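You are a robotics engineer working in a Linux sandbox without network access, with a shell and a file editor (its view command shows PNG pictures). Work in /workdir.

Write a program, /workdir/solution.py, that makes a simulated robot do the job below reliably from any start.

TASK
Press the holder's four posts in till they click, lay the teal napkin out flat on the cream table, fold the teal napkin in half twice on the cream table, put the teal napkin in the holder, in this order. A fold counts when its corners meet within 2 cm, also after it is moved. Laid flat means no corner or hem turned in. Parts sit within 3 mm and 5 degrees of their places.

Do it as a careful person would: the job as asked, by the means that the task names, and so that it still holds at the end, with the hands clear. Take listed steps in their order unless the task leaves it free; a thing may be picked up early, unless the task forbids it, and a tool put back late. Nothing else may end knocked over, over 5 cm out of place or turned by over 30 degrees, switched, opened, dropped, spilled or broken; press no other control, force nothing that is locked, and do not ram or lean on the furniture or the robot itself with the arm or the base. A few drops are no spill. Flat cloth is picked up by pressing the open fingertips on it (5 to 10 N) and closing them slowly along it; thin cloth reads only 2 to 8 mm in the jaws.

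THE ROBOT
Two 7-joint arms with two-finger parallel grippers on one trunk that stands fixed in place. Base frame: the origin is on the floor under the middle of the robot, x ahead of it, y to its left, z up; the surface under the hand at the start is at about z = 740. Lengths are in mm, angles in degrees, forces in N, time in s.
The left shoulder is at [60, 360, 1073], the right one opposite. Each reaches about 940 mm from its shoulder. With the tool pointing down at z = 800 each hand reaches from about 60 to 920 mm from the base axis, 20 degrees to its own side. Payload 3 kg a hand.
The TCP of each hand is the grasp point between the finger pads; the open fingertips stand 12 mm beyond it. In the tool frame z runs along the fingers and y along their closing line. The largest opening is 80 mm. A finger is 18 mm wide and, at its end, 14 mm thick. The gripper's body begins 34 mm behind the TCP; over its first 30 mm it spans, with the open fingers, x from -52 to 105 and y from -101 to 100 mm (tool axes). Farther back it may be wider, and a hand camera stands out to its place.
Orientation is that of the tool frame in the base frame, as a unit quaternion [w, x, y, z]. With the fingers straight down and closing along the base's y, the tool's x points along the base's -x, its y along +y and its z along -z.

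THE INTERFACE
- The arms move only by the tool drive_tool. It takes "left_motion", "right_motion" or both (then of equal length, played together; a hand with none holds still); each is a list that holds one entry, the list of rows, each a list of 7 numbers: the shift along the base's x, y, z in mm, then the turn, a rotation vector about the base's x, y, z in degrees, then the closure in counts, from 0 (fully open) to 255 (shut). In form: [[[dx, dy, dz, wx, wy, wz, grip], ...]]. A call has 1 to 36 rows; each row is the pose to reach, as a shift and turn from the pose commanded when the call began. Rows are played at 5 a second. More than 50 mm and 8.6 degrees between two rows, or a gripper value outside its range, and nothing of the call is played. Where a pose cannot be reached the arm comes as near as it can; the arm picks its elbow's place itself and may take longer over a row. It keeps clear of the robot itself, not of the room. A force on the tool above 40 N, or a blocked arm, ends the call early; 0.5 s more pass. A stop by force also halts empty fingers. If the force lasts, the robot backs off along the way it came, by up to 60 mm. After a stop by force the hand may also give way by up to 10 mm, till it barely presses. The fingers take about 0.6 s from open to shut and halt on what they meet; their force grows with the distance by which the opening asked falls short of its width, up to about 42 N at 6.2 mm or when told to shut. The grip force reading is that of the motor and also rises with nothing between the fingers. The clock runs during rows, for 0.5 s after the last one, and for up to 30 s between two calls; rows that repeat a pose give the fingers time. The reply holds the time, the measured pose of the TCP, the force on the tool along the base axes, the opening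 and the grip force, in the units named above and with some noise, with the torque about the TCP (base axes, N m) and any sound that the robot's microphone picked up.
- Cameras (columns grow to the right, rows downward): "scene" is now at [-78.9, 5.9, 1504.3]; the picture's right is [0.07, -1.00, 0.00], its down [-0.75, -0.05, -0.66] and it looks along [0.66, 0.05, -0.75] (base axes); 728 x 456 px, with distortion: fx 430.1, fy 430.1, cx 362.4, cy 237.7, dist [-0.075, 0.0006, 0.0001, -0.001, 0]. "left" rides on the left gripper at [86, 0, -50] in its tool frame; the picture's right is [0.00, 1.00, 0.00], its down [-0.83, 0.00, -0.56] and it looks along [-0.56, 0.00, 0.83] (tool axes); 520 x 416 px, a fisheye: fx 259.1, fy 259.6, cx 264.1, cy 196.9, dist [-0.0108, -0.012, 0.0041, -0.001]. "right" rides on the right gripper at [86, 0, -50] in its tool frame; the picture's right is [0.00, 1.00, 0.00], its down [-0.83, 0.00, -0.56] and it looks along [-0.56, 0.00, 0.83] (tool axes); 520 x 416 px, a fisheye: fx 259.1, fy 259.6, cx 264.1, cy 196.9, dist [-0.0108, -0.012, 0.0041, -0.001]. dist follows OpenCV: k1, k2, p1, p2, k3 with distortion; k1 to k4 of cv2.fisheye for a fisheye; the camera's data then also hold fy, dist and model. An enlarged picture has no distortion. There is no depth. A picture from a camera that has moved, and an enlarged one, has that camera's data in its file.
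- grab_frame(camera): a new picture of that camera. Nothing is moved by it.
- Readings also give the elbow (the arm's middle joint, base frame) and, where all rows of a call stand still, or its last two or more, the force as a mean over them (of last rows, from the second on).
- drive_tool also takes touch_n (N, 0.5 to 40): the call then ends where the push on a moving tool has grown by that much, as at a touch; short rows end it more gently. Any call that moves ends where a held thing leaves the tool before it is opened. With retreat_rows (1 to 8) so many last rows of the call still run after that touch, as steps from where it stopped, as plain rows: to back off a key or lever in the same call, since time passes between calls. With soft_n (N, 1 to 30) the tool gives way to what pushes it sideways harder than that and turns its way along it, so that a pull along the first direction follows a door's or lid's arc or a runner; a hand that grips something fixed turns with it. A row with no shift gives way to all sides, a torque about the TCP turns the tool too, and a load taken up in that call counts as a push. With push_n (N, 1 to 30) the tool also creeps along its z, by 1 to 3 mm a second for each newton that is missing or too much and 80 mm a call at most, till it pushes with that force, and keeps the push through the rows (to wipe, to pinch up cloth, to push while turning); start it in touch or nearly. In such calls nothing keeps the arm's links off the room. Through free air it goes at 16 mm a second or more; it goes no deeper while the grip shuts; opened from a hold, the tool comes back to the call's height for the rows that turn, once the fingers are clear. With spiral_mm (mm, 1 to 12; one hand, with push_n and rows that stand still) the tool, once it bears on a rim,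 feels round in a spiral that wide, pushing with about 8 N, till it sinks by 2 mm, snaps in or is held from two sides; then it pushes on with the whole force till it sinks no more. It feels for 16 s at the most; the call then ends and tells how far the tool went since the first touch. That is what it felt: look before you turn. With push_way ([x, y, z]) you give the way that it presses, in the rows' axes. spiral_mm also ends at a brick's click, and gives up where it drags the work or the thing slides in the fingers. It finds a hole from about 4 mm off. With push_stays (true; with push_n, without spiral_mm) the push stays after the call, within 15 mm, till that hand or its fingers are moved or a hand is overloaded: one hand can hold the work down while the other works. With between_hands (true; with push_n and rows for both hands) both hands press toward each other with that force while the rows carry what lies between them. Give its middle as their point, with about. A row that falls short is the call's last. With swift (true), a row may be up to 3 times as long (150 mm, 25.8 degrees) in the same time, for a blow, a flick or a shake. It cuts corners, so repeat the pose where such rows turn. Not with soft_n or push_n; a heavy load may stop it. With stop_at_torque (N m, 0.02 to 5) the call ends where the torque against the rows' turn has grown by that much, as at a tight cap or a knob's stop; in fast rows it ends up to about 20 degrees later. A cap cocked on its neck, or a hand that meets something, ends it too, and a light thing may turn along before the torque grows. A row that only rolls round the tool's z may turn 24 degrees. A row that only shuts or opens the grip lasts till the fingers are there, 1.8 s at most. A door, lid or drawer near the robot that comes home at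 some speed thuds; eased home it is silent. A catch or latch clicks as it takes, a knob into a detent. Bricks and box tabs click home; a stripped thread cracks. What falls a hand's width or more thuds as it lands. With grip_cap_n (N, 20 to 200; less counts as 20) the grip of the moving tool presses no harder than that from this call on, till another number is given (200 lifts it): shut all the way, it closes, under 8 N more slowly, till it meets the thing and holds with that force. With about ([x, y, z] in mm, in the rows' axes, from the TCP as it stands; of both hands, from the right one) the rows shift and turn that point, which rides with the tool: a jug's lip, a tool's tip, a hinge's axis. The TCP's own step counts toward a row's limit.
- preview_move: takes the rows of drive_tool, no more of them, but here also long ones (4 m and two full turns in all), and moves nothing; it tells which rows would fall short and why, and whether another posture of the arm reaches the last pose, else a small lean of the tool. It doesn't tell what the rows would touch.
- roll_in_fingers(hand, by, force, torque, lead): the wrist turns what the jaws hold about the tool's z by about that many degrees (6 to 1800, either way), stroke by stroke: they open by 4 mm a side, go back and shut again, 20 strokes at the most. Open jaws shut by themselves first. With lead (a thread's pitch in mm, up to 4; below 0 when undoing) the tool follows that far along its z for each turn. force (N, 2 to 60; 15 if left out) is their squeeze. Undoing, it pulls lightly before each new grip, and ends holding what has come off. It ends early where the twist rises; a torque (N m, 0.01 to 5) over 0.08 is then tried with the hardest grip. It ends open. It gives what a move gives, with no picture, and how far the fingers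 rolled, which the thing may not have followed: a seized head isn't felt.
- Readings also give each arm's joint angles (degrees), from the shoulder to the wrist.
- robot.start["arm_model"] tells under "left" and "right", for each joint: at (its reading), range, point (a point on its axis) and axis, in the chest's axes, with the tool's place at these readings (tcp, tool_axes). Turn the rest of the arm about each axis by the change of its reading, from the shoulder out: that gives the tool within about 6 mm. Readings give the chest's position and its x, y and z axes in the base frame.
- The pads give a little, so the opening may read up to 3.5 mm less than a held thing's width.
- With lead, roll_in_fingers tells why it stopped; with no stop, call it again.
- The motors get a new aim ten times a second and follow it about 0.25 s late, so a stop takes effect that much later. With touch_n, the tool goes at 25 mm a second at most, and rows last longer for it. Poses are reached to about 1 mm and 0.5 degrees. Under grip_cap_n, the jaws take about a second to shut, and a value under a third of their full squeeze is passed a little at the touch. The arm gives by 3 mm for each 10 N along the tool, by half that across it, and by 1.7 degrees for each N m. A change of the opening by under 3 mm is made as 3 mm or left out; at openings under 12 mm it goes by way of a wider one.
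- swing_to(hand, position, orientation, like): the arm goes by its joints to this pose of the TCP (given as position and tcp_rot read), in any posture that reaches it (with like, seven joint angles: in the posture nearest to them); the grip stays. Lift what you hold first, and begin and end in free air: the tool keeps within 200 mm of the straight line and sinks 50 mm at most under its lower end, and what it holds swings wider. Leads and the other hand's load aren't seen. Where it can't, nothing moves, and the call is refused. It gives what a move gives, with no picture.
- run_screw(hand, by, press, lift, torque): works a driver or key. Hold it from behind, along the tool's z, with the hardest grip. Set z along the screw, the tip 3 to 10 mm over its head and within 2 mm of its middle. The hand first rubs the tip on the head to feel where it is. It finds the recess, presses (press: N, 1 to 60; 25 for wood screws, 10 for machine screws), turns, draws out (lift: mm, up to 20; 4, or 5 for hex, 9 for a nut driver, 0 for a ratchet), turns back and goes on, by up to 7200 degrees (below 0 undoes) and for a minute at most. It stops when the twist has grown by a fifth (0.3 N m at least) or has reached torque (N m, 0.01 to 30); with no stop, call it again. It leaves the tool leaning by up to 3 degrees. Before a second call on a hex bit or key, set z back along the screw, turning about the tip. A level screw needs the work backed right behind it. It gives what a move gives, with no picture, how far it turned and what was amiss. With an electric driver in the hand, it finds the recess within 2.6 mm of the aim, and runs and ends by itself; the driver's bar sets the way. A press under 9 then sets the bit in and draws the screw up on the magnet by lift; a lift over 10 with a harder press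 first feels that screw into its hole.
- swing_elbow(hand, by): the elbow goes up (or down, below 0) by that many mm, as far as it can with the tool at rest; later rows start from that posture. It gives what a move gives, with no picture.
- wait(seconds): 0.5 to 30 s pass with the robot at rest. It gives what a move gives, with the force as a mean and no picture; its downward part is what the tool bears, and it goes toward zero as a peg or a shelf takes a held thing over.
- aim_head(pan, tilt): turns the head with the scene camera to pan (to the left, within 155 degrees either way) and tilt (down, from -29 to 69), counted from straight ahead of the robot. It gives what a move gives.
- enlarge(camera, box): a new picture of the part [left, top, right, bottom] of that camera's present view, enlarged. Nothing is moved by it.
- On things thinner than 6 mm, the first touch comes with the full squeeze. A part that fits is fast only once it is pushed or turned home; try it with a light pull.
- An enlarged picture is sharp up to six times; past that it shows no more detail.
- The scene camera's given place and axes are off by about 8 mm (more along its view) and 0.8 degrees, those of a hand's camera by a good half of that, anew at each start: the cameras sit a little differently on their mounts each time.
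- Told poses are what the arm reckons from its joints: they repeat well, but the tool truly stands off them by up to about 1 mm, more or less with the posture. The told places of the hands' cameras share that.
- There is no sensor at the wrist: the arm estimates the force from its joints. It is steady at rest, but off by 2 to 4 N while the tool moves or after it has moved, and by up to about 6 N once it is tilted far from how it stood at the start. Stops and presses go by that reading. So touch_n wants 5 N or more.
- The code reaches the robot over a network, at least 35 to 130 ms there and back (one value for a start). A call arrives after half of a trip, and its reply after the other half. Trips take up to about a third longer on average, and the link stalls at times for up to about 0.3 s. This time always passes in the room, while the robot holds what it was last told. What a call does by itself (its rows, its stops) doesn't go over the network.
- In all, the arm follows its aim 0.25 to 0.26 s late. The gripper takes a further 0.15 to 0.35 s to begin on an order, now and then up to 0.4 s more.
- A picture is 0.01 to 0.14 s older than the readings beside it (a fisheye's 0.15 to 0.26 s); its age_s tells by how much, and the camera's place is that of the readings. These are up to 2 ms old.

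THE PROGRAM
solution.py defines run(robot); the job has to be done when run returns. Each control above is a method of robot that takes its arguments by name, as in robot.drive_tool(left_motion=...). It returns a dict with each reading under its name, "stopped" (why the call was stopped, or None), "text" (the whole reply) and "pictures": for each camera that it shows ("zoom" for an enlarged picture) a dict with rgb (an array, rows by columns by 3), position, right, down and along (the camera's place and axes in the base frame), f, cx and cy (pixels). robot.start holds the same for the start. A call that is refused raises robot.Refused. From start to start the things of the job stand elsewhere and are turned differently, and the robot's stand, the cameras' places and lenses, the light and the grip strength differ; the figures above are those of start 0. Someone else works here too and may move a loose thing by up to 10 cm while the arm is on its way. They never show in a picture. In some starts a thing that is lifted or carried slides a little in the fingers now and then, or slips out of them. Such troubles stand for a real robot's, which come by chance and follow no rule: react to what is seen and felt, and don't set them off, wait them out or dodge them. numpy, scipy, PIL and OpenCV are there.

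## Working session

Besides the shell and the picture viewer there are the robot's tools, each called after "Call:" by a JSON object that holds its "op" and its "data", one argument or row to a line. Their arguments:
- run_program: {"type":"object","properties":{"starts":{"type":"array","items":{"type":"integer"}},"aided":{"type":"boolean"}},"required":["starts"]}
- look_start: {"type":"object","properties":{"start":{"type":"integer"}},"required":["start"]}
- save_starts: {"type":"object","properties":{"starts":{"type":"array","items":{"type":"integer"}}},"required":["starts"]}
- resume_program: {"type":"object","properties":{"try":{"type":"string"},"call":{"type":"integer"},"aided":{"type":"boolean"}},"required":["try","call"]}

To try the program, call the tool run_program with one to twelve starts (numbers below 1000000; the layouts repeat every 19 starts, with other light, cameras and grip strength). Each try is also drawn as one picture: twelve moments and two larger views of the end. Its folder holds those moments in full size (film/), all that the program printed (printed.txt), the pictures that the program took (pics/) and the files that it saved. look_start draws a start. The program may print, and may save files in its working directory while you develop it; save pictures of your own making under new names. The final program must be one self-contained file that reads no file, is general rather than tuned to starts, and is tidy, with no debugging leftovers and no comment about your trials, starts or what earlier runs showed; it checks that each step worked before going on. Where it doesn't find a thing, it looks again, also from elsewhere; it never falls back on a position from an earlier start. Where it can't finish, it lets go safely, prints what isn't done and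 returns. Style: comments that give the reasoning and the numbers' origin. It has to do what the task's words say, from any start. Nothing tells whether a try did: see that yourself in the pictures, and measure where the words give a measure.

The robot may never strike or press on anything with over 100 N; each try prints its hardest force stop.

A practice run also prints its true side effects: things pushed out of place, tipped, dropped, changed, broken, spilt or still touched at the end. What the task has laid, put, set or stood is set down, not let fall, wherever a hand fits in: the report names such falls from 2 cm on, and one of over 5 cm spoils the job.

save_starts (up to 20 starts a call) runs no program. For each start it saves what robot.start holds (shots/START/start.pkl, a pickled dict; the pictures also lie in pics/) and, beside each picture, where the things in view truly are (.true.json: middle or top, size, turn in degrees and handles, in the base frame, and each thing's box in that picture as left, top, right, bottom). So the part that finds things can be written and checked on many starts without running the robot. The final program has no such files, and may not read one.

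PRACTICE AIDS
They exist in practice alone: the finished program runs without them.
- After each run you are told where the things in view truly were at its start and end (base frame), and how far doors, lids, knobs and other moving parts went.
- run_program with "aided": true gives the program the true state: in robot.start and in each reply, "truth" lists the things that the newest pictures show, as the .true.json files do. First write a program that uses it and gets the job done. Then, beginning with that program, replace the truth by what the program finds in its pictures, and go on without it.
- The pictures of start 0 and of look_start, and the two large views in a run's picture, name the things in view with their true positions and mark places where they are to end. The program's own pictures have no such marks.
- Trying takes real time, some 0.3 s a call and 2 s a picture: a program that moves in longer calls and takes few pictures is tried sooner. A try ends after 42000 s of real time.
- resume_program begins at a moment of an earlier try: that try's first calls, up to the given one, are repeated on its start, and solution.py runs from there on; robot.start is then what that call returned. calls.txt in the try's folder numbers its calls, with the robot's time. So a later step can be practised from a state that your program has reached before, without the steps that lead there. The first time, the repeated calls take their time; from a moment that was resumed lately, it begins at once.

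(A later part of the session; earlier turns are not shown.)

```bash
cd /workdir && mkdir -p bak/c14 && cp src/[a-h]_*.py src/zdev.py bak/c14/ && cat > /tmp/e1.py <<'E'
import sys; sys.path.insert(0,'/tmp')
from ed import *
between(G,'    def arc(self','    def strip_misfit','''    def arc(self, hold, hem, ahead):
        """The way of the first fold, up to 30 mm over the lower half, which is to lie `ahead` of its hem.

        Held 185 mm up, the napkin slides till that hem trails 245 mm behind. From there the
        fingertips keep inside the circle that would draw the cloth taut.
        """
        foot = HEM_INSET + 3 + LIP
        marks = [(245, 185), (205, 155)] + [[NAPKIN / 2, 4] + (NAPKIN / 2 - foot - slack) * heading(turn)
                 for turn, slack in ((102, 26), (119, 26), (135, 22), (151, 12), (164, 10))] + [(foot + 1, 30)]
        return [hold.poses(hem + s * ahead, TOUCH_Z + z, wrap(angle_of(ahead), 180)) for s, z in marks]

    def fold_over(self, hem, ahead):
        """Goes along the arc, which is set anew by where the hands see the lower corners; True if they still hold."""
        hands, hold = self.hands, Hold(self.hands.poses())
        for part, speed in ((slice(1, 5), 120), (slice(5, 6), 100)):
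            if not hands.carry(self.arc(hold, hem, ahead)[part], speed, rest=2):
                return False
            line, middles = left_of(-ahead), {}
            for hand in HANDS:
                view, out = self.room.look(hand), SIDE[hand] * line
                found = find_corner(view, self.room.cream[hand], hem + NAPKIN / 2 * out, ahead, -out, 50.0)
                keep(self.room, "arc", view, hand); log("  lying", hand, found and ((found[0] - NAPKIN / 2 * out - hem) @ np.array([ahead, line]).T, near_truth(self.rig, found[0], ahead, -out)))  # DEV
                if found is not None:
                    middles[hand] = found[0] - NAPKIN / 2 * out
            if len(middles) == 2:
                # The ends are a hem apart along the line, so what they differ by square to it is the hem's turn.
                ahead = unit(ahead - line * ((middles["left"] - middles["right"]) @ ahead) / NAPKIN)
            hem = np.mean(list(middles.values()), 0) if middles else hem
        return hands.carry(self.arc(hold, hem, ahead)[6:], 70)

    def fold_first(self, outline):
        """Lifts the near hem, which draws the napkin within reach, and lays it on the far one."""
        hands, ahead = self.hands, outline.side(180)[0]
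        hem = outline.box[:2] - NAPKIN / 2 * ahead
        hem += max(0.0, hem[0] - RIM_X) * ahead
        if self.take_edge(outline, 180, NAPKIN, hem_pinch,      # the cameras have to be on the side of the far hem
                          lambda hold: min(map(abs, hold.yaws.values())) > 135 and self.arc(hold, hem, ahead)):
            if hands.carry(self.arc(Hold(hands.poses()), hem, ahead)[:1], 80):
                hands.untwist()
                hands.draw_taut(Hold(hands.poses()).gap + 40, 3.0)
                probe(hands, "hang")  # DEV
                if self.fold_over(hem, ahead):
                    return hands.iron_out()
            hands.let_go()

    def fold_second(self, outline):
        """Lifts the strip by its middle, so that it hangs doubled, and lays it down.

        An end of two layers could only be taken by a deep loop, which would leave its corners creased.
        The left fingers stand on their edges on the lower layer's lip; the upper one rises with that.
        """
        hands, ahead = self.hands, outline.side(-90)[0]
        line, angle = left_of(ahead), angle_of(ahead)
        rim = outline.box[:2] + outline.width / 2 * line
        pinches = {"left": Pinch(rim - 9 * line, angle + 90, RIM_JAWS, tilts=(RIM_TILT, 15, 7), tilt=RIM_TILT),
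                   "right": Pinch(rim - 176 * line, angle + 90, RIM_JAWS, tilts=(-22, -28, -34))}

        def lift(hold):
            return hold.lift_way(self.spot - 170 * heading(SLANT), TOUCH_Z + LAYS["crease"][1] + 35, SLANT)

        def route(hold):
            return (heading(hold.yaws["left"] + hold.angle) @ line < 0
                    and lift(hold) + self.lay_way(hold, self.spot, heading(SLANT), "crease"))

        poses = hands.plan(pinches, route)
        sights = poses and self.sight(outline, pinches, poses)
        if not sights:
            log("  no middle", poses)  # DEV
            return
        views, shifts = sights

        def edge(hand, guess, inward):
            return find_edge(views[hand], self.room.cream[hand], guess, inward)

        # Each camera sees both ends; they face each other, so their errors cancel.
        ends = [[edge(hand, outline.box[:2] - way * NAPKIN / 2 * ahead, way * ahead) for way in (1, -1)] for hand in HANDS]
        along = [(near - far) / 2 for near, far in ends if None not in (near, far)] or [shifts["left"] @ ahead]
        across = edge("left", rim, -line)
        rim += np.mean(along) * ahead + (shifts["left"] @ line if across is None else -across) * line
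        heel = poses["left"].p + poses["left"].rot @ [FINGER[0] / 2, 0, TIP]
        C = corners(self.rig); log("  middle", ends, across, shifts["left"] @ np.array([ahead, line]).T, C is not None and ((C[:, :2] - rim) @ np.array([ahead, line]).T).round().astype(int).tolist())  # DEV
        if self.take(shifted(poses, dict.fromkeys(HANDS, rim - RIM_IN * line - heel[:2])),
                     {"left": level_grid(rim, -line, ahead, (10, 22), (-8, 8))}):
            hold = Hold(hands.poses())
            down = self.lay_way(hold, self.spot, heading(SLANT), "crease")
            if hands.carry(lift(hold) + down[:1], 120, rest=4):
                probe(hands, "hang")  # DEV
                hands.carry(down[1:], 90)
                probe(hands, "down")  # DEV
            hands.let_go()

''')
sub(G,'SLANT = -60.0           # the way in which the first fold is laid; both arms still reach round it','SLANT = -40.0           # the way in which the second fold is laid; the right wrist turns no farther\nRIM_X = 645.0           # the first fold ends so far ahead; farther, the hands could not stand behind each other')
between(G,'        """Where the napkin is folded','\n    def clear_lane','''        """Where the second fold's crease is laid."""
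        return np.array([640.0, self.room.lane - 40])
''')
sub(G,'self.take_edge(outline, SLANT + 90,','self.take_edge(outline, SLANT,')
sub(G,'heading(SLANT + 90)); top_view','heading(SLANT if fold.__name__ == "fold_second" else -90)); top_view')
sub(F,'tilts=range(-5, 21, 5))','tilts=range(-25, 21, 5))')
E
python3 /tmp/e1.py && python3 src/build.py z0.py && cat > /tmp/t6.py <<'E'
import sys; sys.path.insert(0,'/tmp')
from off import *
np=m.np
for run in ('088_start11','102_start45','102_start38','102_start41','102_start54'):
  r=room_for(run); n=m.Napkin(r); H=n.hands
  for ang in (-6,0,6):
    a=-m.heading(ang); c=np.array([max(n.near+22,425)+186,r.lane]); hem=c-186*a; hem+=max(0,hem[0]-m.RIM_X)*a
    along={h:m.SIDE[h]*m.left_of(-a)*-1 for h in m.HANDS}
    pin={h:m.hem_pinch(c+186*a-186*along[h],-a,along[h]) for h in m.HANDS}
    p1=H.plan(pin,lambda hold: min(map(abs,hold.yaws.values()))>135 and n.arc(hold,hem,a))
    line=-a; rim=hem
    pin={"left": m.Pinch(rim - 9 * line, ang, 52, tilts=(10, 15, 7), tilt=10),"right": m.Pinch(rim - 176 * line, ang, 52, tilts=(-22, -28, -34))}
    lift=lambda hold: hold.lift_way(n.spot - 170 * m.heading(m.SLANT), m.TOUCH_Z + 200, m.SLANT)
    route=lambda hold: m.heading(hold.yaws["left"] + hold.angle) @ line < 0 and lift(hold)+n.lay_way(hold,n.spot,m.heading(m.SLANT),'crease')
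    p2=H.plan(pin,route); p0=H.plan(pin,lambda hold:m.heading(hold.yaws["left"] + hold.angle) @ line < 0 and [hold.poses(hold.middle,760,hold.angle)])
    print(run,round(r.lane),ang,bool(p1),p2 or ('NO',p0,p0 and [w and round(m.arm_gap(w)) for w in route(m.Hold(p0))]))
E
python3 /tmp/t6.py
```

```text
2538 lines
088_start11 86 -6 True {'left': <[637.   86.2 753.9] yaw -186 lean [-14.9   1.6]>, 'right': <[470.9 103.7 754.8] yaw 174 lean [27.8 -2.9]>}
088_start11 86 0 True {'left': <[636.   86.5 753.4] yaw -180 lean [-10.  -0.]>, 'right': <[469.   86.5 754.8] yaw 180 lean [28. -0.]>}
088_start11 86 6 True {'left': <[637.   86.7 753.9] yaw -174 lean [-14.9  -1.6]>, 'right': <[470.9  69.2 754.5] yaw 186 lean [21.9  2.3]>}
102_start45 193 -6 True {'left': <[636.9 190.3 753.9] yaw -186 lean [-14.9   1.6]>, 'right': <[470.8 207.8 754.8] yaw 174 lean [27.8 -2.9]>}
102_start45 193 0 True {'left': <[636.  193.  753.4] yaw -180 lean [-10.  -0.]>, 'right': <[469.  193.  754.8] yaw 180 lean [28. -0.]>}
102_start45 193 6 True {'left': <[636.9 195.8 753.9] yaw -174 lean [-14.9  -1.6]>, 'right': <[470.8 178.3 754.5] yaw 186 lean [21.9  2.3]>}
102_start38 148 -6 True {'left': <[636.9 145.1 753.9] yaw -186 lean [-14.9   1.6]>, 'right': <[470.8 162.5 754.8] yaw 174 lean [27.8 -2.9]>}
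102_start38 148 0 True {'left': <[636.  147.8 753.4] yaw -180 lean [-10.  -0.]>, 'right': <[469.  147.8 754.8] yaw 180 lean [28. -0.]>}
102_start38 148 6 True {'left': <[636.9 150.5 753.9] yaw -174 lean [-14.9  -1.6]>, 'right': <[470.8 133.  754.5] yaw 186 lean [21.9  2.3]>}
102_start41 125 -6 True {'left': <[636.9 122.  753.9] yaw -186 lean [-14.9   1.6]>, 'right': <[470.8 139.4 754.8] yaw 174 lean [27.8 -2.9]>}
102_start41 125 0 True {'left': <[636.  124.7 753.4] yaw -180 lean [-10.  -0.]>, 'right': <[469.  124.7 754.8] yaw 180 lean [28. -0.]>}
102_start41 125 6 True {'left': <[636.9 127.4 753.4] yaw -174 lean [-9.9 -1. ]>, 'right': <[470.8 110.  755. ] yaw 186 lean [33.8  3.6]>}
102_start54 100 -6 True {'left': <[636.9  97.2 753.9] yaw -186 lean [-14.9   1.6]>, 'right': <[470.8 114.7 754.8] yaw 174 lean [27.8 -2.9]>}
102_start54 100 0 True {'left': <[636.   99.9 753.4] yaw -180 lean [-10.  -0.]>, 'right': <[469.   99.9 754.8] yaw 180 lean [28. -0.]>}
102_start54 100 6 True {'left': <[636.9 102.7 753.9] yaw -174 lean [-14.9  -1.6]>, 'right': <[470.8  85.2 754.5] yaw 186 lean [21.9  2.3]>}
```

```bash
cd /workdir && /tmp/mk.sh 088_start11 z0.py <<'E'
def run(robot):
    room=Room(robot); restore(room); room.in_block=[1,2,3]; n=Napkin(room)
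    o=n.see("s0")
    for f in (n.fold_first,n.fold_second):
        f(o); probe(n.hands,"after"); o=n.see(f.__name__); gaps(n.rig,f.__name__,heading(-90 if f==n.fold_first else SLANT))
E
```

```text
2548 lines
```

Call:
{"op": "resume_program", "data": {
  "try": "088_start11",
  "call": 213,
  "aided": true
}}

```text
start 11: the program ran to its end; ended at 468 s after 66 calls; force stops 0; side effects: none; picture: runs/103_start11/film.png
truly, at the start (base frame, mm): napkin holder middle [669.0, -214.0, 749.0], turned -94.0 degrees; beech post middle [608.0, 372.0, 778.0], turned -101.0 degrees; beech post middle [657.0, 362.0, 778.0], turned -101.0 degrees; beech post middle [706.0, 352.0, 778.0], turned -101.0 degrees; beech post middle [755.0, 342.0, 778.0], turned -101.0 degrees; teal napkin middle [649.0, 181.0, 763.0], its own corners [[565.0, 176.0, 741.0], [666.0, 65.0, 741.0], [644.0, 150.0, 794.0], [603.0, 307.0, 741.0]], 20% lying open; cream table top [770.0, 20.0, 740.0], turned -90.0 degrees; holder top [669.0, -214.0, 758.0], turned -94.0 degrees; drilled block middle [682.0, 357.0, 749.0], turned -101.0 degrees
truly, at the end (base frame, mm): napkin holder middle [658.0, -333.0, 749.0], turned -92.0 degrees; beech post middle [608.0, 373.0, 778.0], turned -101.0 degrees; beech post middle [657.0, 363.0, 778.0], turned -101.0 degrees; beech post middle [706.0, 354.0, 778.0], turned -99.0 degrees; beech post middle [661.0, -211.0, 779.0], turned -120.0 degrees; teal napkin middle [596.0, 91.0, 743.0], its own corners [[675.0, 268.0, 741.0], [659.0, 253.0, 747.0], [631.0, -77.0, 744.0], [654.0, -97.0, 744.0]], 45% lying open; cream table top [770.0, 20.0, 740.0], turned -90.0 degrees; holder top [658.0, -333.0, 758.0], turned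 -92.0 degrees
```

```bash
cd /workdir && /tmp/last.sh s0,hang,arc,down,after,fold_first,held,fold_second "7 0.85"
```

```text
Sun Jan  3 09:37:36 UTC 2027
SEE s0 #0 [665. 76. 0.] 379 363 fill 0.936 cell [0.75, 0.93, 0.95] area 129 C 3 | open 0.97 top 755 hems 369 370 364 352 diag 525 504 z [742 752 741 741] t 350
 untwist -27.5 6
 shift left [-6. 1.5] 0.97
 end left [-7.5 3. ] [(1, 8, 2)]
 shift right [-1.5 0. ] 0.97
 end right [-1.8 1. ] [(2, 3, 1)]
 pinch <[471.5 232.5 752.9] yaw -180 lean [-6. -0.]> <[477.2 -75.5 752. ] yaw 180> off [1.4 0.1 0. ] [ 2. 0.1 -0.1] F [5.7 8.6] w [1.8, 2] t 372.1
 @held 265 [1.8, 2] [[372, 54, -31], [5, 26, -11], [-2, -266, -30], [359, -311, -30]]
 taut 265 289 [-4.4 2.9] [-2.9 1.1]
 @hang 289 [1.8, 2] [[266, 38, -196], [1, 21, -9], [-4, -297, -26], [245, -326, -192]]
 lying left (([-21.4, -5.9]), [(0, 0, -2)])
 lying right (([-8. , 2.9]), [(3, 7, 2)])
 lying left (([ 0.6, -3.5]), [(0, 0, -2)])
 lying right (([0.9, 4.4]), [(3, 6, 1)])
 @down 265 [1.8, 2] [[17, 51, -13], [4, 27, -11], [-3, -280, -12], [13, -313, -10]]
 @after 347 [58, 58.2] [[18, 18, -205], [2, 3, -199], [7, -352, -203], [12, -357, -202]]
SEE fold_first #15 [593. 81. 89.] 376 176 fill 0.873 cell [0, 0.3, 0.77] area 58 C 0 | open 0.45 top 756 hems 23 355 8 376 diag 370 361 z [741 747 743 744] t 406
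 #fold_first max 376 [[0, 0, 0], [14, -17, 6], [369, -26, 2], [375, -21, 3]]
 shift left [-3. 3.] 0.86
 shift right [-7.5 0. ] 0.89
 middle [[(-5), (-1.5)], [(-2.5), (-2.5)]] 11 [-3. -3.] [[-186, -4], [-172, -21], [183, -25], [189, -20]]
 pinch <[660.8 80.7 753.9] yaw -181 lean [-15. 0.2]> <[493.8 83.1 754.8] yaw 179 lean [28. -0.4]> off [1.6 0.2 0.1] [ 1. -0. -0.2] F [7.9 7.6] w [2.5, 0] t 436.4
 @held 167 [2.5, 0] [[-169, 23, -31], [-155, 5, -25], [162, -28, -28], [187, -9, -28]]
 left behind left 0.39
 @after 167 [65.8, 65.8] [[-186, 13, -204], [-171, -3, -198], [159, -28, -201], [179, -5, -201]]
SEE fold_second #22 [600. 88. 88.] 371 177 fill 0.879 cell [0, 0.29, 0.67] area 58 C 0 | open 0.45 top 759 hems 23 331 30 366 diag 348 350 z [741 747 744 744] t 468
 #fold_second max 366 [[0, 0, 0], [-3, -22, 6], [188, -293, 3], [219, -293, 3]]
```

View /workdir/v/a.png

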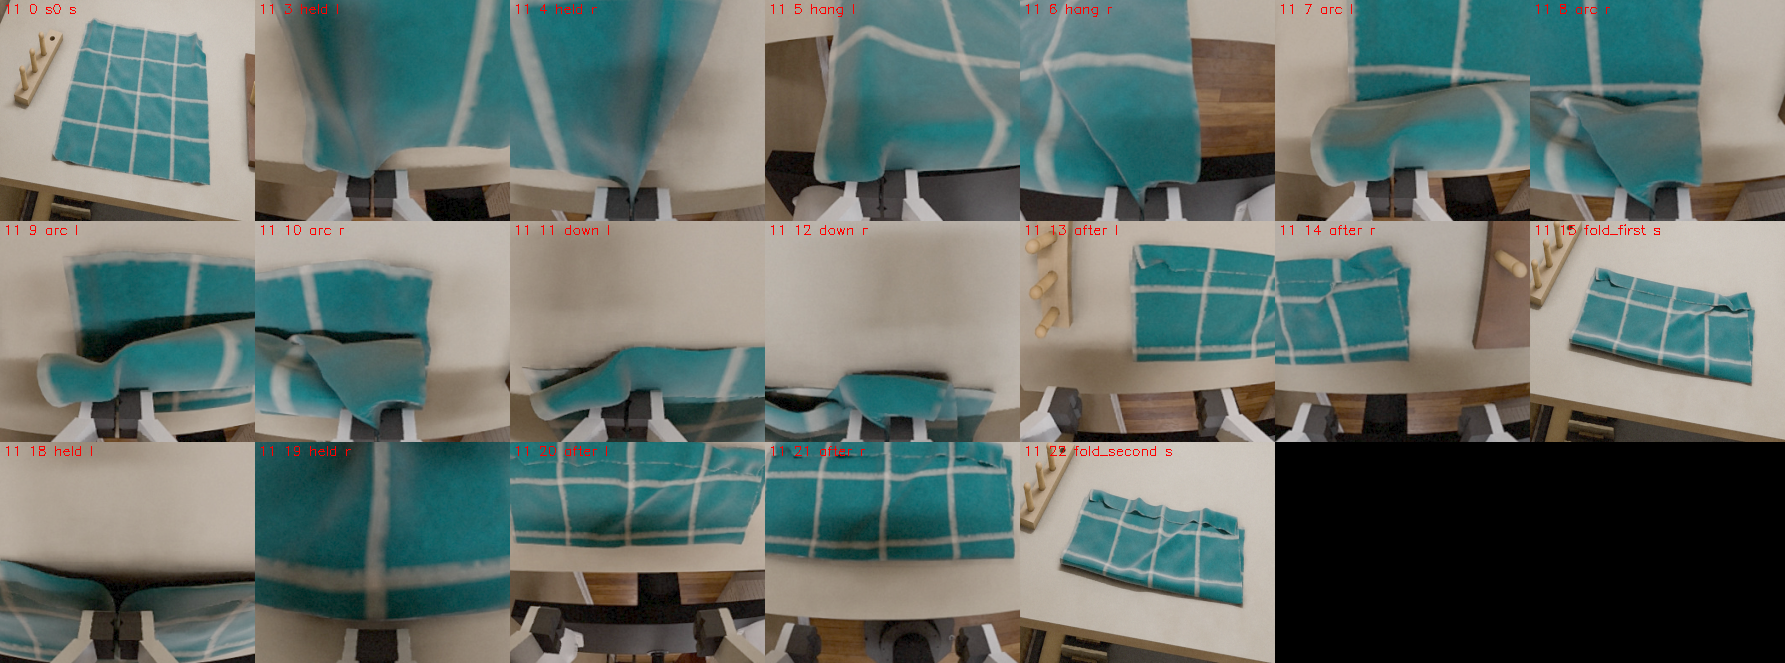

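```bash
cd /workdir && mkdir -p bak/c14d && cp src/g_napkin.py bak/c14d/ && cp bak/c14/g_napkin.py bak/c14/f_cloth.py src/ && /tmp/fl.sh runs/102_start{38,40,41,43,45,46,49,51,54,56} | cut -c1-420; for s in 38 40 41 43 45 46 49 51 54 56; do echo "== $s"; grep -E "#fold_first|lying (left|right)" runs/102_start$s/log.txt | sed 's/array//g; s/  */ /g; s/lying//' | tr '\n' ' ' | sed 's/#fold_first/\n   #/g; s/\]\] /]]\n/g' | cut -c1-230; done
```

```text
== runs/102_start38
0.2 [tips] 0.51 [tips-] 0.68 [hem-] 0.62 [tips] 0.86 s0b:0.86 [tips-] 0.93 s0b:0.93 [flip] FLIP 0.86 s0b:0.86 [hem-] 0.99 s0b:0.99 FLAT fold_first:0.51 mis26 #61:0.51 0.51 [tipl-] 0.43 [tips-] 0.69 [hem] 0.84 s0b:0.84 [tips-] 0.86 s0b:0.86 [tips] 0.85 s0b:0.85 [tips-] 0.82 s0b:0.82 [tips] 0.85 s0b:0.85 [hem-] 0.83 s0b:0.83 [tips-] 0.91 s0b:0.92 [tips] 
== runs/102_start40
0.19 [tipl-] 0.29 [tips] 0.54 [tips-] 0.63 [tips] 0.91 s0b:0.91 [hem-] 0.96 s0b:0.96 [hem-] 0.95 s0b:0.95 [hem] 0.89 s0b:0.9 [flip] FLIP 0.86 s0b:0.87 [hem-] 1.0 s0b:1.0 FLAT fold_first:0.51 mis24 #83:0.51 0.51 [tips] 0.62 [tips-] 0.95 s0b:0.95 [hem] 0.94 s0b:0.94 [hem] 0.97 s0b:0.97 [hem] 0.92 s0b:0.92 [flip-] FLIP 0.89 s0b:0.89 [hem] 
== runs/102_start41
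0.18 [tipl-] 0.46 [tips] 0.53 [hem-] 0.97 s0b:0.98 [tips] 0.88 s0b:0.89 [tips-] 0.88 s0b:0.9 [tips-] FLIP 0.75 s0b:0.75 [tips] 0.96 s0b:0.96 [tips-] 0.94 s0b:0.94 [flip] FLIP 0.82 s0b:0.83 [tips-] 0.8 s0b:0.8 [flip-] FLIP 0.69 [hem] 0.96 s0b:0.96 [hem-] 0.99 s0b:0.99 [flip] FLIP 0.88 s0b:0.88 [tips-] 0.92 
== runs/102_start43
0.18 [tipl-] 0.32 [tips] 0.43 [tips-] 0.37 [hem-] 0.38 [tips] 0.46 [tips-] 0.63 [tips] 0.7 [tips-] 0.91 s0b:0.91 [hem] 0.97 s0b:0.97 FLAT fold_first:0.45 mis37 #55:0.45 0.45 [tips-] 0.46 [tips] 0.38 [tips-] 0.39 [hem-] 0.46 [hem] 0.85 s0b:0.85 [tips-] 0.84 s0b:0.84 [tips] 0.78 s0b:0.8 [tips-] 0.86 s0b:0.86 [tips] 
== runs/102_start45
0.18 [tips-] 0.37 [tips-] 0.73 [tips] 0.91 s0b:0.91 [tips-] 0.92 s0b:0.92 [tips] 0.97 s0b:0.98 [tips-] 0.87 s0b:0.87 [flip-] FLIP 0.87 s0b:0.87 [tips] 0.97 s0b:0.97 [hem-] 0.97 s0b:0.97 FLAT fold_first:0.51 mis18 fold_second:0.28 mis20 #86:0.28 0.28 [tips] SD 0.18 [tipl-] 0.37 [tips-] 0.49 [tips] 0.9 s0b:0.9 [hem-] 0.96 s0b:0.96 [tips-] 0.95 s0b:0.95 [tips] 
== runs/102_start46
0.16 [tipl-] 0.34 [tips] 0.48 [tips-] 0.92 s0b:0.92 [hem] 0.98 s0b:0.98 FLAT fold_first:0.51 mis13 fold_second:0.33 mis126 #50:0.33 0.33 [tips-] 0.33 [tips-] 0.7 [tips] 0.88 s0b:0.88 [flip-] FLIP 0.75 [hem] 0.97 s0b:0.97 FLAT fold_first:0.47 mis29 #94:0.47 0.47 [tips] 0.46 [hem-] 0.95 s0b:0.95 [tips-] 0.91 s0b:0.91 [flip] FLIP 0.85 
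== runs/102_start49
0.19 [tipl-] 0.45 [tips-] 0.48 [tips] 0.94 s0b:0.94 [hem-] 0.97 s0b:0.97 FLAT fold_first:0.51 mis11 fold_second:0.26 mis8 fetched:0.26 loaded:0.25 end:0.25 
== runs/102_start51
0.16 [tipl-] 0.25 [tips] 0.35 [tips-] 0.6 [tips-] 0.53 [tips] 0.56 [hem-] 0.94 s0b:0.94 [flip] FLIP 0.86 s0b:0.86 [tips-] 0.9 s0b:0.9 [hem] 0.97 s0b:0.97 FLAT fold_first:0.51 mis19 fold_second:0.26 mis13 fetched:0.26 loaded:0.24 end:0.25 
== runs/102_start54
0.18 [tipl-] 0.2 [tipl-] 0.25 [tips] sh 0.44 [tips-] 0.68 [tips] 0.8 s0b:0.8 [tips-] 0.79 s0b:0.79 [tips] 0.87 s0b:0.87 [hem-] 0.97 s0b:0.98 FLAT fold_first:0.48 mis14 fold_second:0.24 mis18 fetched:0.24 loaded:0.24 fetched:0.24 loaded:0.24 fetched:0.24 loaded:0.24 end:0.24 
== runs/102_start56
0.21 [tipl-] 0.4 [tips-] 0.73 [hem] 0.98 s0b:0.98 FLAT fold_first:0.51 mis22 #32:0.51 0.51 [tipl-] 0.51 [tips] 0.61 [tips-] 0.72 [tips] 0.86 s0b:0.86 [hem-] 0.93 s0b:0.93 [flip] FLIP 0.88 s0b:0.9 [hem-] 0.98 s0b:0.98 [hem] 0.96 s0b:0.96 [hem-] 0.97 
== 38
  left (([-18.5, 14.8]), [(0, 2, 1)])   right (([-32.1, 20.1]), [(1, 1, 2)])   left (([-1.6, -1.9]), [(0, 2, 1)])   right (([0.5, 3. ]), [(1, 0, 3)])  
   # max 373 [[0, 0, 0], [-372, 15, 4], [-371, 1, 3], [-1, -8, 8]]
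== 40
  left None   right (([-39.5, 13.5]), [(1, 14, 17)])   left (([22.3, -9.4]), [(0, 12, -5)])   right (([-0.7, 1. ]), [(1, 15, 16)])  
   # max 371 [[358, 7, 1], [0, 0, 0], [-10, 1, 6], [360, -24, 2]]
== 41
== 43
  left (([-20.4, -18.7]), [(3, 1, 1)])   right (([ 8.5, 29.4]), [])   left (([ -1.7, -23.4]), [(3, 0, 0)])   right (([ 7.7, 19.3]), [])  
   # max 386 [[-13, -21, 7], [0, 0, 0], [369, 31, 0], [347, 48, 1]]
== 45
  left (([-9.5, 14.4]), [(2, 17, 7)])   right (([-35.5, 21.5]), [(1, 14, 6)])   left (([ 4.1, -2.1]), [(2, 13, 6)])   right (([0.3, 2.2]), [(1, 13, 7)])  
   # max 371 [[10, 8, 2], [0, 0, 0], [355, -19, 0], [369, -32, 1]]
== 46
  left (([-24.9, 10.7]), [(2, 0, 4)])   right (([-31.5, 16.4]), [(1, -3, -3)])   left (([ 0.7, -2. ]), [(2, 0, 5)])   right (([-3.1, 4. ]), [(1, 0, -4)])  
   # max 380 [[9, -9, 1], [0, 0, 0], [374, -7, 1], [379, -21, 3]]
  left (([12.3, 3.6]), [(0, 15, -5)])   right (([-12.3, 16.1]), [(1, -2, 1)])   left (([ 3.6, -4.7]), [(0, 12, -5)])   right (([-0.7, 6.5]), [(1, -1, 0)])  
   # max 373 [[0, 0, 0], [-371, 37, 0], [-370, 24, 1], [-16, -15, 1]]
== 49
  left (([-22. , -17.5]), [(3, 1, 0)])   right (([-22.5, -11. ]), [(2, 2, 0)])   left (([-0. , -4.5]), [(3, 1, -1)])   right (([-0.2, -6.5]), [(2, 1, 10)])  
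   # max 379 [[-7, -4, 1], [-378, -11, 5], [-377, 4, 4], [0, 0, 0]]
== 51
  left (([-25.5, -11.7]), [(1, -1, 1)])   right (([-21.9, -5.2]), [(0, 0, 1)])   left (([-0.3, -4.2]), [(1, 0, 0)])   right (([-2.1, 3.6]), [(0, 2, 1)])  
   # max 374 [[-374, -4, 5], [0, 0, 0], [-3, -7, 1], [-373, -14, 10]]
== 54
  left None   right (([-45.5, 25.5]), [(2, 31, -8)])   left (([ 15.7, -26.3]), [(3, 0, -4)])   right (([ 7.7, -0.4]), [(2, 25, -9)])  
   # max 371 [[371, -6, 2], [14, 6, 5], [0, 0, 0], [371, 6, 0]]
== 56
  left None   right None   left (([-35., -9.]), [(3, -1, 1)])   right (([-33. , -12.5]), [(0, 0, 2)])  
   # max 375 [[0, 0, 0], [0, -26, 1], [371, -23, 1], [375, -11, 4]]
```

```bash
cd /workdir && python3 src/build.py z0.py && python3 /tmp/top.py 9 205 102_start38:s0b:62 102_start43:s0b:56 102_start40:s0b:84 102_start56:s0b:33 102_start41:s0b
```

```text
2556 lines
```

View /workdir/v/a.png

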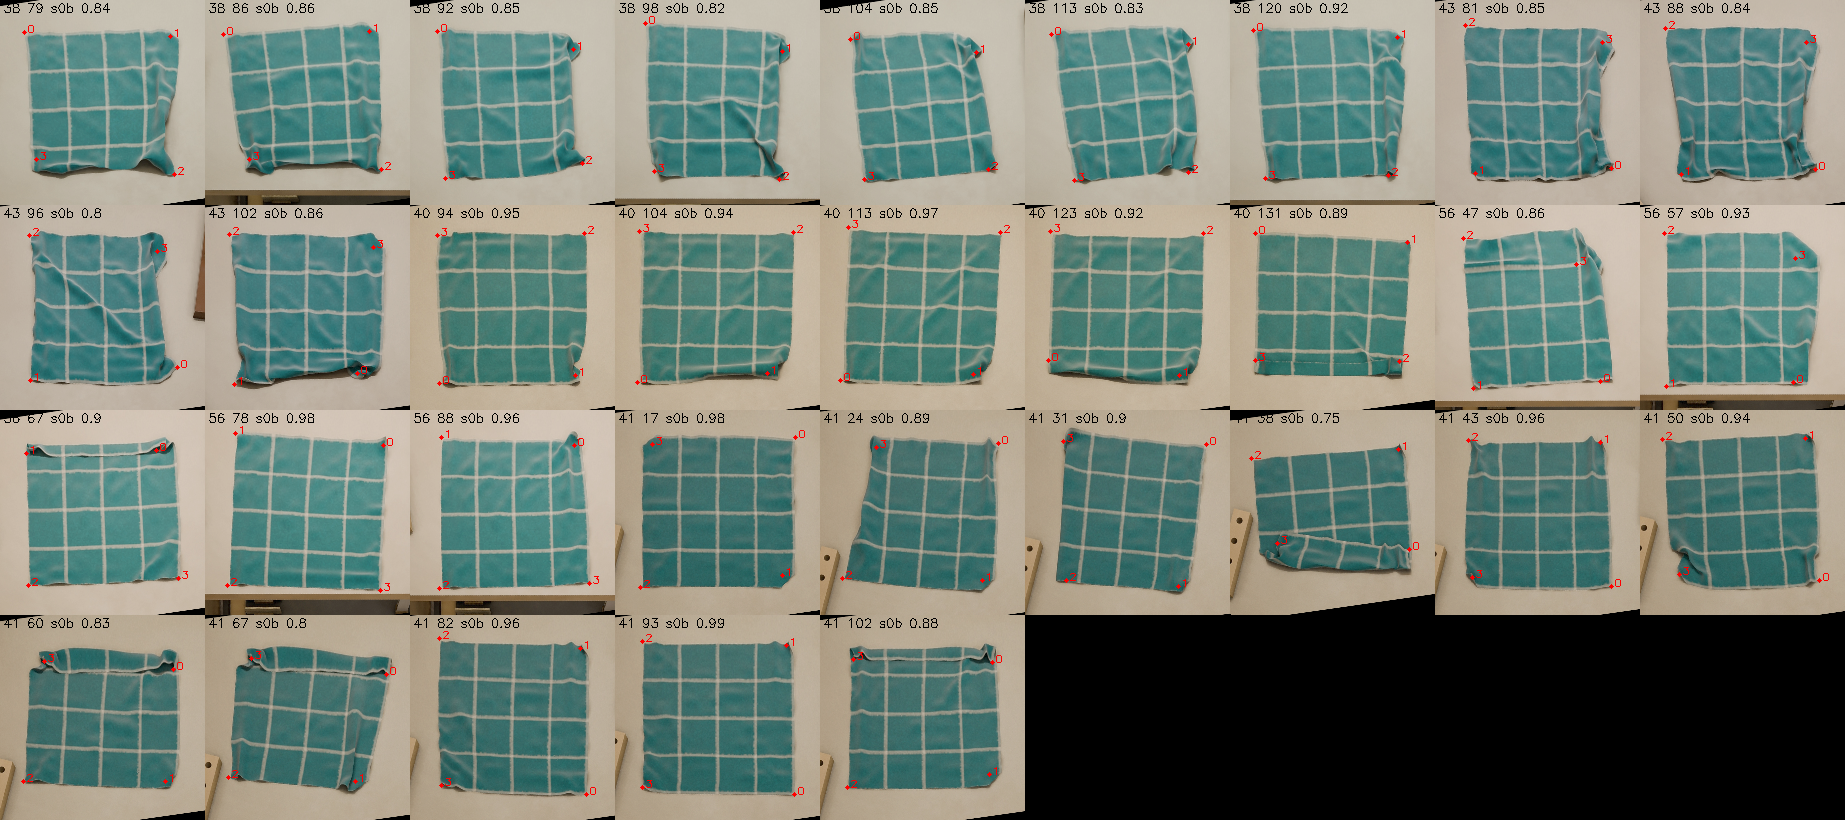

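```bash
cd /workdir && grep -l swift src/*.py bak/*/*.py; for f in $(ls -tr src/z[0-9]*.py | tail -32); do echo "$f: $(grep -E '^def |^#' $f | sed 's/(.*//; s/def //' | tr '\n' ' ' | cut -c1-150)"; done; grep -l swift runs/*/calls.txt | tr '\n' ' '; ls runs/103_start11
```

```text
src/z15.py: stretch_out run 
src/z16.py: peek brush run 
src/z17.py: run 
src/z18.py: run 
src/z19.py: run 
src/z20.py: look nudge run 
src/z21.py: tc rakes sfold run 
src/z22.py: tc rakes kp sfold sload quick_flat run 
src/z23.py: tc kp s_way errs fold1 fold2 
src/z24.py: tc kp s_way errs fold1 fold2 run 
src/z25.py: tc kp arc s_way errs fold1 strip_pairs fold2 run 
src/z26.py: tc kp arc s_way errs fold1 strip_pairs fold2 run 
src/z27.py: tc kp arc s_way errs fold1 strip_pairs fold2 run 
src/z28.py: run 
src/z29.py: tc kp arc s_way errs rel sfold first second run 
src/z30.py: tc kp arc s_way errs fold1 strip_pairs fold2 smooth run 
src/z31.py: tc kp errs rel hang_lay run 
src/z32.py: tc kp errs rel strip_pairs spread4 lay2 fold2 run 
src/z33.py: tc kp errs rel strip_pairs spread4 arc s_way end_pinches outward release fold2 load run 
src/z34.py: tc kp errs rel strip_pairs spread4 arc s_way end_pinches body_points apart release fold2 load run 
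src/z35.py: tc kp rel strip_pairs spread4 arc s_way errs body_points apart fold1 end_pinches release fold2 load run 
src/z36.py: tc kp rel strip_pairs spread4 arc s_way errs body_points apart fold1 pinch end_pinches outward release fold2 load run 
src/z37.py: tc kp rel strip_pairs spread4 trial run 
src/z38.py: tc kp rel strip_pairs spread4 lever rake trial run 
src/z39.py: tc kp rel strip_pairs spread4 arc s_way errs body_points apart fold1 pinch lever rake end_pinches outward release fold2 load run 
src/z41.py: run 
src/z42.py: run 
src/z40.py: run 
src/z43.py: run 
src/z44.py: run 
src/z45.py: peek run 
src/z99.py: run 
calls.txt
film
film.png
log.txt
pics
printed.txt
seen.pkl
solution.py
state.pkl
```

```bash
cd /workdir && cat > src/z46.py <<'E'
def hv(n,tag):
    rig=n.rig; v=n.room.look_from(HEAD_AIMS[0]); P=[p.p for p in n.hands.poses().values()]
    pts=[p+[0,s*90,0] for p in P for s in (1,-1)]+[at(p+[dx,s*90,0],740) for p in P for s in (1,-1) for dx in (-60,60)]
    keep(n.room,tag,rig.enlarge(v,pts)); C=corners(rig); m=np.mean(P,0)
    log(tag,[rig.width(h) for h in n.hands.pinches],(C-m).round().astype(int).tolist(),'t',rig.now['time_s'])
def up(n,o,x=600):
    H=n.hands; mid=np.array([x,n.room.lane])
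    lift=lambda hold: hold.lift_way(mid,TOUCH_Z+420)
    n.take_edge(o,180,NAPKIN,hem_pinch,lambda hold: max(map(abs,hold.yaws.values()))<45 and lift(hold))
    H.carry(lift(Hold(H.poses())),180); H.untwist(); H.draw_taut(Hold(H.poses()).gap+40,6.0)
def path(n,marks,speed,x=600,rest=1):
    hold=Hold(n.hands.poses()); return n.hands.carry([hold.poses(np.array([x+s,n.room.lane]),TOUCH_Z+z) for s,z in marks],speed,rest=rest)
def shake(n,offs):
    r=n.rig.play({h:[(p.moved([dx,0,dz]),0.0) for dx,dz in offs+[(0,0)]] for h,p in n.hands.poses().items()},swift=True)
    hv(n,'swing'); n.rig.wait(2.5); hv(n,'rest')
E
/tmp/mk.sh 088_start11 z46.py <<'E'
def run(robot):
    room=Room(robot); restore(room); room.in_block=[1,2,3]; n=Napkin(room)
    up(n,n.see("s0")); hv(n,'hang')
    path(n,[(0,372),(-60,335),(-20,320),(60,240),(120,170)],80,rest=20); hv(n,'tuck')
    path(n,[(-20,330),(0,420)],120,rest=6); hv(n,'hang')
    shake(n,[(70,0),(0,0),(-70,0),(0,0)]*3)
    shake(n,[(70,0),(-70,0)]*5)
    shake(n,[(0,70),(0,-20)]*2+[(0,120),(0,120),(0,-20),(0,-20)]*2)
    shake(n,[(70,0),(70,0),(-70,0),(-70,0)]*4)
E
```

```text
2585 lines
```

Call:
{"op": "resume_program", "data": {
  "try": "088_start11",
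  "call": 213,
  "aided": true
}}

```text
start 11: the program ran to its end; ended at 421 s after 50 calls; force stops 0; side effects: nh napkin is still touched; picture: runs/104_start11/film.png
truly, at the start (base frame, mm): napkin holder middle [669.0, -214.0, 749.0], turned -94.0 degrees; beech post middle [608.0, 372.0, 778.0], turned -101.0 degrees; beech post middle [657.0, 362.0, 778.0], turned -101.0 degrees; beech post middle [706.0, 352.0, 778.0], turned -101.0 degrees; beech post middle [755.0, 342.0, 778.0], turned -101.0 degrees; teal napkin middle [649.0, 181.0, 763.0], its own corners [[565.0, 176.0, 741.0], [666.0, 65.0, 741.0], [644.0, 150.0, 794.0], [603.0, 307.0, 741.0]], 20% lying open; cream table top [770.0, 20.0, 740.0], turned -90.0 degrees; holder top [669.0, -214.0, 758.0], turned -94.0 degrees; drilled block middle [682.0, 357.0, 749.0], turned -101.0 degrees
truly, at the end (base frame, mm): napkin holder middle [658.0, -333.0, 749.0], turned -92.0 degrees; beech post middle [608.0, 373.0, 778.0], turned -101.0 degrees; beech post middle [657.0, 363.0, 778.0], turned -101.0 degrees; beech post middle [706.0, 354.0, 778.0], turned -99.0 degrees; beech post middle [661.0, -211.0, 779.0], turned -120.0 degrees; teal napkin middle [617.0, 95.0, 1003.0], its own corners [[644.0, 277.0, 829.0], [602.0, 243.0, 1152.0], [597.0, -60.0, 1147.0], [617.0, -79.0, 830.0]], 10% lying open; holder top [658.0, -333.0, 758.0], turned -92.0 degrees; drilled block middle [682.0, 358.0, 749.0], turned -101.0 degrees
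```

```bash
cd /workdir && /tmp/last.sh hang,tuck,swing,rest "6 0.95"
```

```text
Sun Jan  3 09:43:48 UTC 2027
SEE s0 #0 [665. 76. 0.] 379 363 fill 0.936 cell [0.74, 0.93, 0.95] area 129 C 3 | open 0.97 top 755 hems 369 370 364 352 diag 525 504 z [742 752 741 741] t 350
 shift left [-4.5 3. ] 0.97
 end left [-2.6 4.3] [(1, 3, 4)]
 shift right [-1.5 0. ] 0.97
 end right [-0.7 0.7] [(2, 2, 2)]
 pinch <[476.4 233.8 752.9] yaw 0 lean [-6. -0.]> <[478.3 -75.8 752. ] yaw 0> off [ 1.3 0.1 -0.1] [2. 0.2 0. ] F [7.6 6.9] w [2, 1.8] t 366
 @held 266 [2, 1.8] [[365, 59, -30], [-1, 14, -20], [-3, -267, -29], [359, -306, -30]]
 taut 267 287 [-5.1 3. ] [-2.3 0.3]
hang [2, 1.8] [[28, 196, -344], [1, 157, -20], [-2, -158, -20], [23, -162, -342]] t 372.6
tuck [2, 1.8] [[-151, 202, -181], [1, 158, -16], [-3, -157, -20], [-140, -154, -181]] t 382.6
hang [2, 1.8] [[34, 198, -342], [2, 157, -19], [-2, -157, -21], [26, -165, -341]] t 387.3
swing [2, 1.8] [[61, 187, -339], [0, 158, -16], [-3, -150, -24], [51, -169, -337]] t 390.8
rest [2, 1.8] [[24, 200, -343], [1, 158, -18], [-3, -153, -25], [17, -166, -343]] t 394
swing [2, 1.8] [[29, 196, -342], [2, 157, -17], [-3, -150, -28], [8, -165, -343]] t 400.2
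rest [2, 1.8] [[51, 190, -341], [2, 157, -17], [-3, -150, -28], [26, -164, -343]] t 403.4
swing [2, 1.8] [[44, 194, -342], [2, 158, -17], [-2, -150, -26], [27, -165, -343]] t 408.3
rest [2, 1.8] [[46, 193, -342], [2, 158, -17], [-2, -150, -26], [28, -164, -343]] t 411.4
swing [2, 1.8] [[106, 182, -327], [4, 157, -20], [-1, -146, -26], [99, -135, -335]] t 417.4
rest [2, 1.8] [[43, 191, -343], [2, 156, -20], [-3, -147, -25], [18, -167, -342]] t 420.6
```

View /workdir/v/a.png

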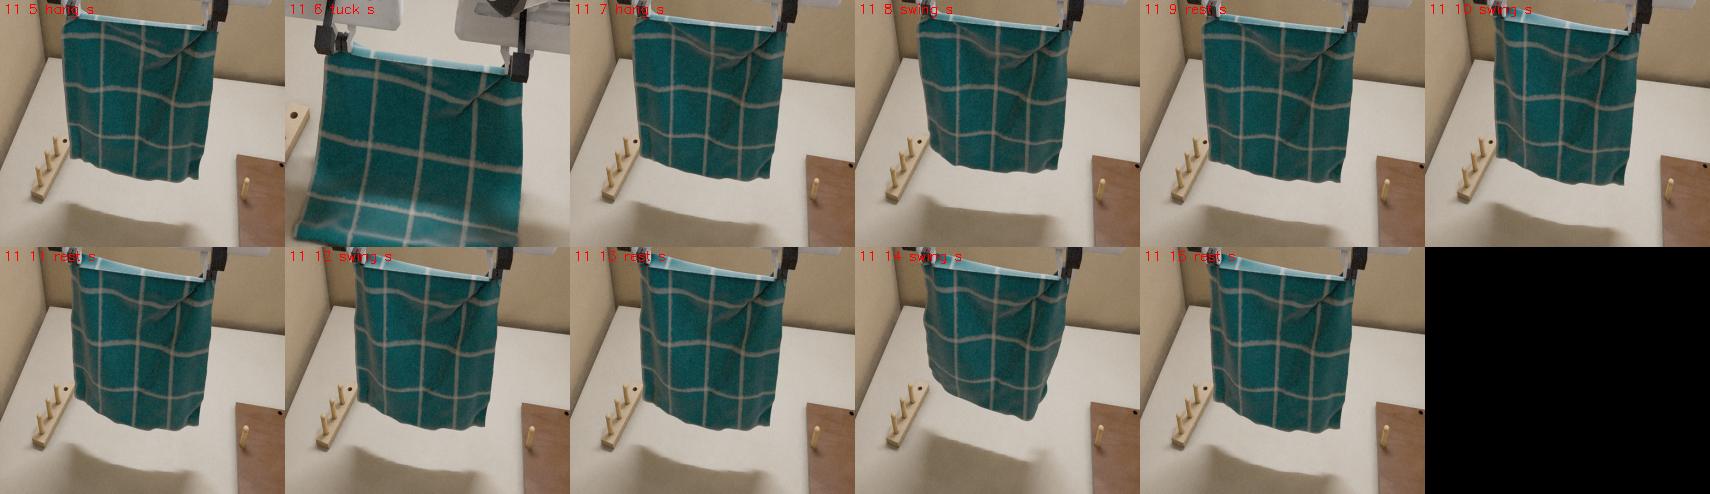

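```bash
cd /workdir && cat > /tmp/br.py <<'E'
import sys,re
for r in sys.argv[1:]:
    prev=None; out=[]; idx=''
    for l in open(r+'/log.txt'):
        if l.startswith('SEE'): idx=l.split()[2]; prev=None
        m=re.match(r'\s+corner (\w+) .*float64\(([\d.]+)\)\) c(\d) out (-?\d+) z (-?\d+)',l)
        if m:
            c=(m[3],float(m[2]),int(m[4]),int(m[5]))
            if prev and prev[0]==c[0]: out.append(f"{idx} c{c[0]} w{prev[1]:.0f},o{prev[2]},z{prev[3]}>w{c[1]:.0f},o{c[2]},z{c[3]}")
            prev=c
    print(r[-2:],' | '.join(out))
E
python3 /tmp/br.py runs/102_start*
```

```text
38 #14 c0 w54,o12,z1>w51,o5,z1 | #21 c3 w56,o-4,z1>w54,o-11,z1 | #28 c1 w54,o-36,z3>w32,o-21,z10 | #72 c1 w60,o-8,z1>w60,o-12,z1 | #72 c3 w47,o-19,z1>w44,o-21,z1 | #82 c1 w66,o-9,z1>w66,o-12,z1 | #107 c1 w78,o-13,z1>w74,o-7,z2 | #116 c1 w54,o-7,z1>w54,o-11,z1
39 
40 #39 c3 w47,o13,z1>w49,o5,z1 | #39 c0 w56,o-5,z5>w42,o0,z3 | #49 c1 w48,o-36,z1>w33,o-15,z2 | #49 c0 w56,o1,z12>w30,o31,z8 | #90 c3 w51,o3,z1>w42,o3,z1
41 #10 c1 w72,o-16,z4>w74,o-17,z4 | #10 c3 w62,o-10,z1>w68,o-17,z1 | #20 c1 w66,o-12,z1>w71,o-20,z1 | #27 c3 w46,o-27,z1>w52,o52,z3 | #34 c1 w57,o-8,z15>w47,o-2,z19 | #46 c1 w50,o-5,z19>w52,o-14,z14 | #53 c1 w60,o-11,z1>w55,o-14,z1 | #53 c3 w48,o-32,z16>w28,o-20,z16 | #63 c1 w62,o-12,z1>w78,o-14,z1 | #75 c1 w69,o-11,z13>w66,o-3,z16 | #75 c3 w48,o-1,z12>w41,o0,z13 | #87 c1 w64,o-6,z16>w52,o-2,z17 | #96 c1 w68,o-11,z1>w70,o-19,z3 | #105 c3 w49,o-2,z13>w43,o4,z3
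43 #75 c1 w55,o-3,z1>w56,o-9,z1 | #84 c3 w68,o-19,z1>w70,o-24,z1 | #91 c0 w68,o-6,z1>w69,o52,z2 | #91 c1 w48,o2,z1>w42,o4,z1
45 #21 c1 w60,o-8,z1>w64,o-13,z1 | #34 c1 w48,o-3,z19>w36,o0,z14 | #34 c3 w72,o-38,z6>w50,o-27,z1
46 #60 c0 w49,o15,z1>w48,o6,z1 | #103 c3 w56,o-1,z1>w56,o-8,z1 | #103 c0 w47,o9,z6>w47,o2,z6 | #113 c1 w60,o-5,z1>w58,o-10,z1 | #113 c0 w51,o11,z3>w48,o3,z4 | #121 c1 w50,o-3,z11>w39,o1,z11
49 
51 #19 c3 w70,o-27,z1>w76,o-25,z3 | #28 c3 w70,o-10,z18>w34,o9,z20 | #28 c1 w54,o-39,z4>w56,o-39,z1
53 
54 #33 c1 w48,o4,z1>w44,o9,z1
56 #60 c0 w62,o-49,z8>w54,o-18,z3 | #60 c1 w68,o-41,z6>w34,o-1,z15 | #72 c2 w46,o9,z1>w46,o3,z1
```

```bash
cd /workdir && cat > /tmp/cn.py <<'E'
# usage: cn.py cols px run:lo:hi:corner ... : close views round a true corner
import sys; sys.path.insert(0,'/tmp')
from off import *
from ld import load
import cv2
cols,px=int(sys.argv[1]),int(sys.argv[2]); out=[]
for a in sys.argv[3:]:
  r,lo,hi,k=a.split(':'); D=load(r)
  for i in range(int(lo),min(int(hi)+1,len(D))):
    d=D[i]
    if not d['truth']: continue
    v=m.View(d['picture'],d['mount']); c=np.array(d['truth']['own_corners'][int(k)])
    if d['camera']!='scene' and m.dist(v.eye[:2],c[:2])>190: continue
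    u=v.project(c); h=55*v.focal[0]/m.dist(v.eye,c)
    im=cv2.warpAffine(v.rgb[...,::-1],np.array([[px/2/h,0,px/2-u[0]*px/2/h],[0,px/2/h,px/2-u[1]*px/2/h]]),(px,px),flags=cv2.INTER_CUBIC)
    im=np.clip(255*(im/255.)**.65,0,255).astype(np.uint8); cv2.circle(im,(px//2,px//2),2,(0,0,255),-1)
    cv2.putText(im,f"{r.split('start')[1]} {i} {d['tag']} z{c[2]-740:.0f}",(3,12),0,.42,(0,0,0),1); out.append(im)
while len(out)%cols: out.append(out[0]*0)
cv2.imwrite('/workdir/v/a.png',np.vstack([np.hstack(out[k:k+cols]) for k in range(0,len(out),cols)]))
E
python3 /tmp/cn.py 9 190 102_start41:34:40:1 102_start41:46:52:1 102_start41:75:103:1
```

```text
(no output)
```

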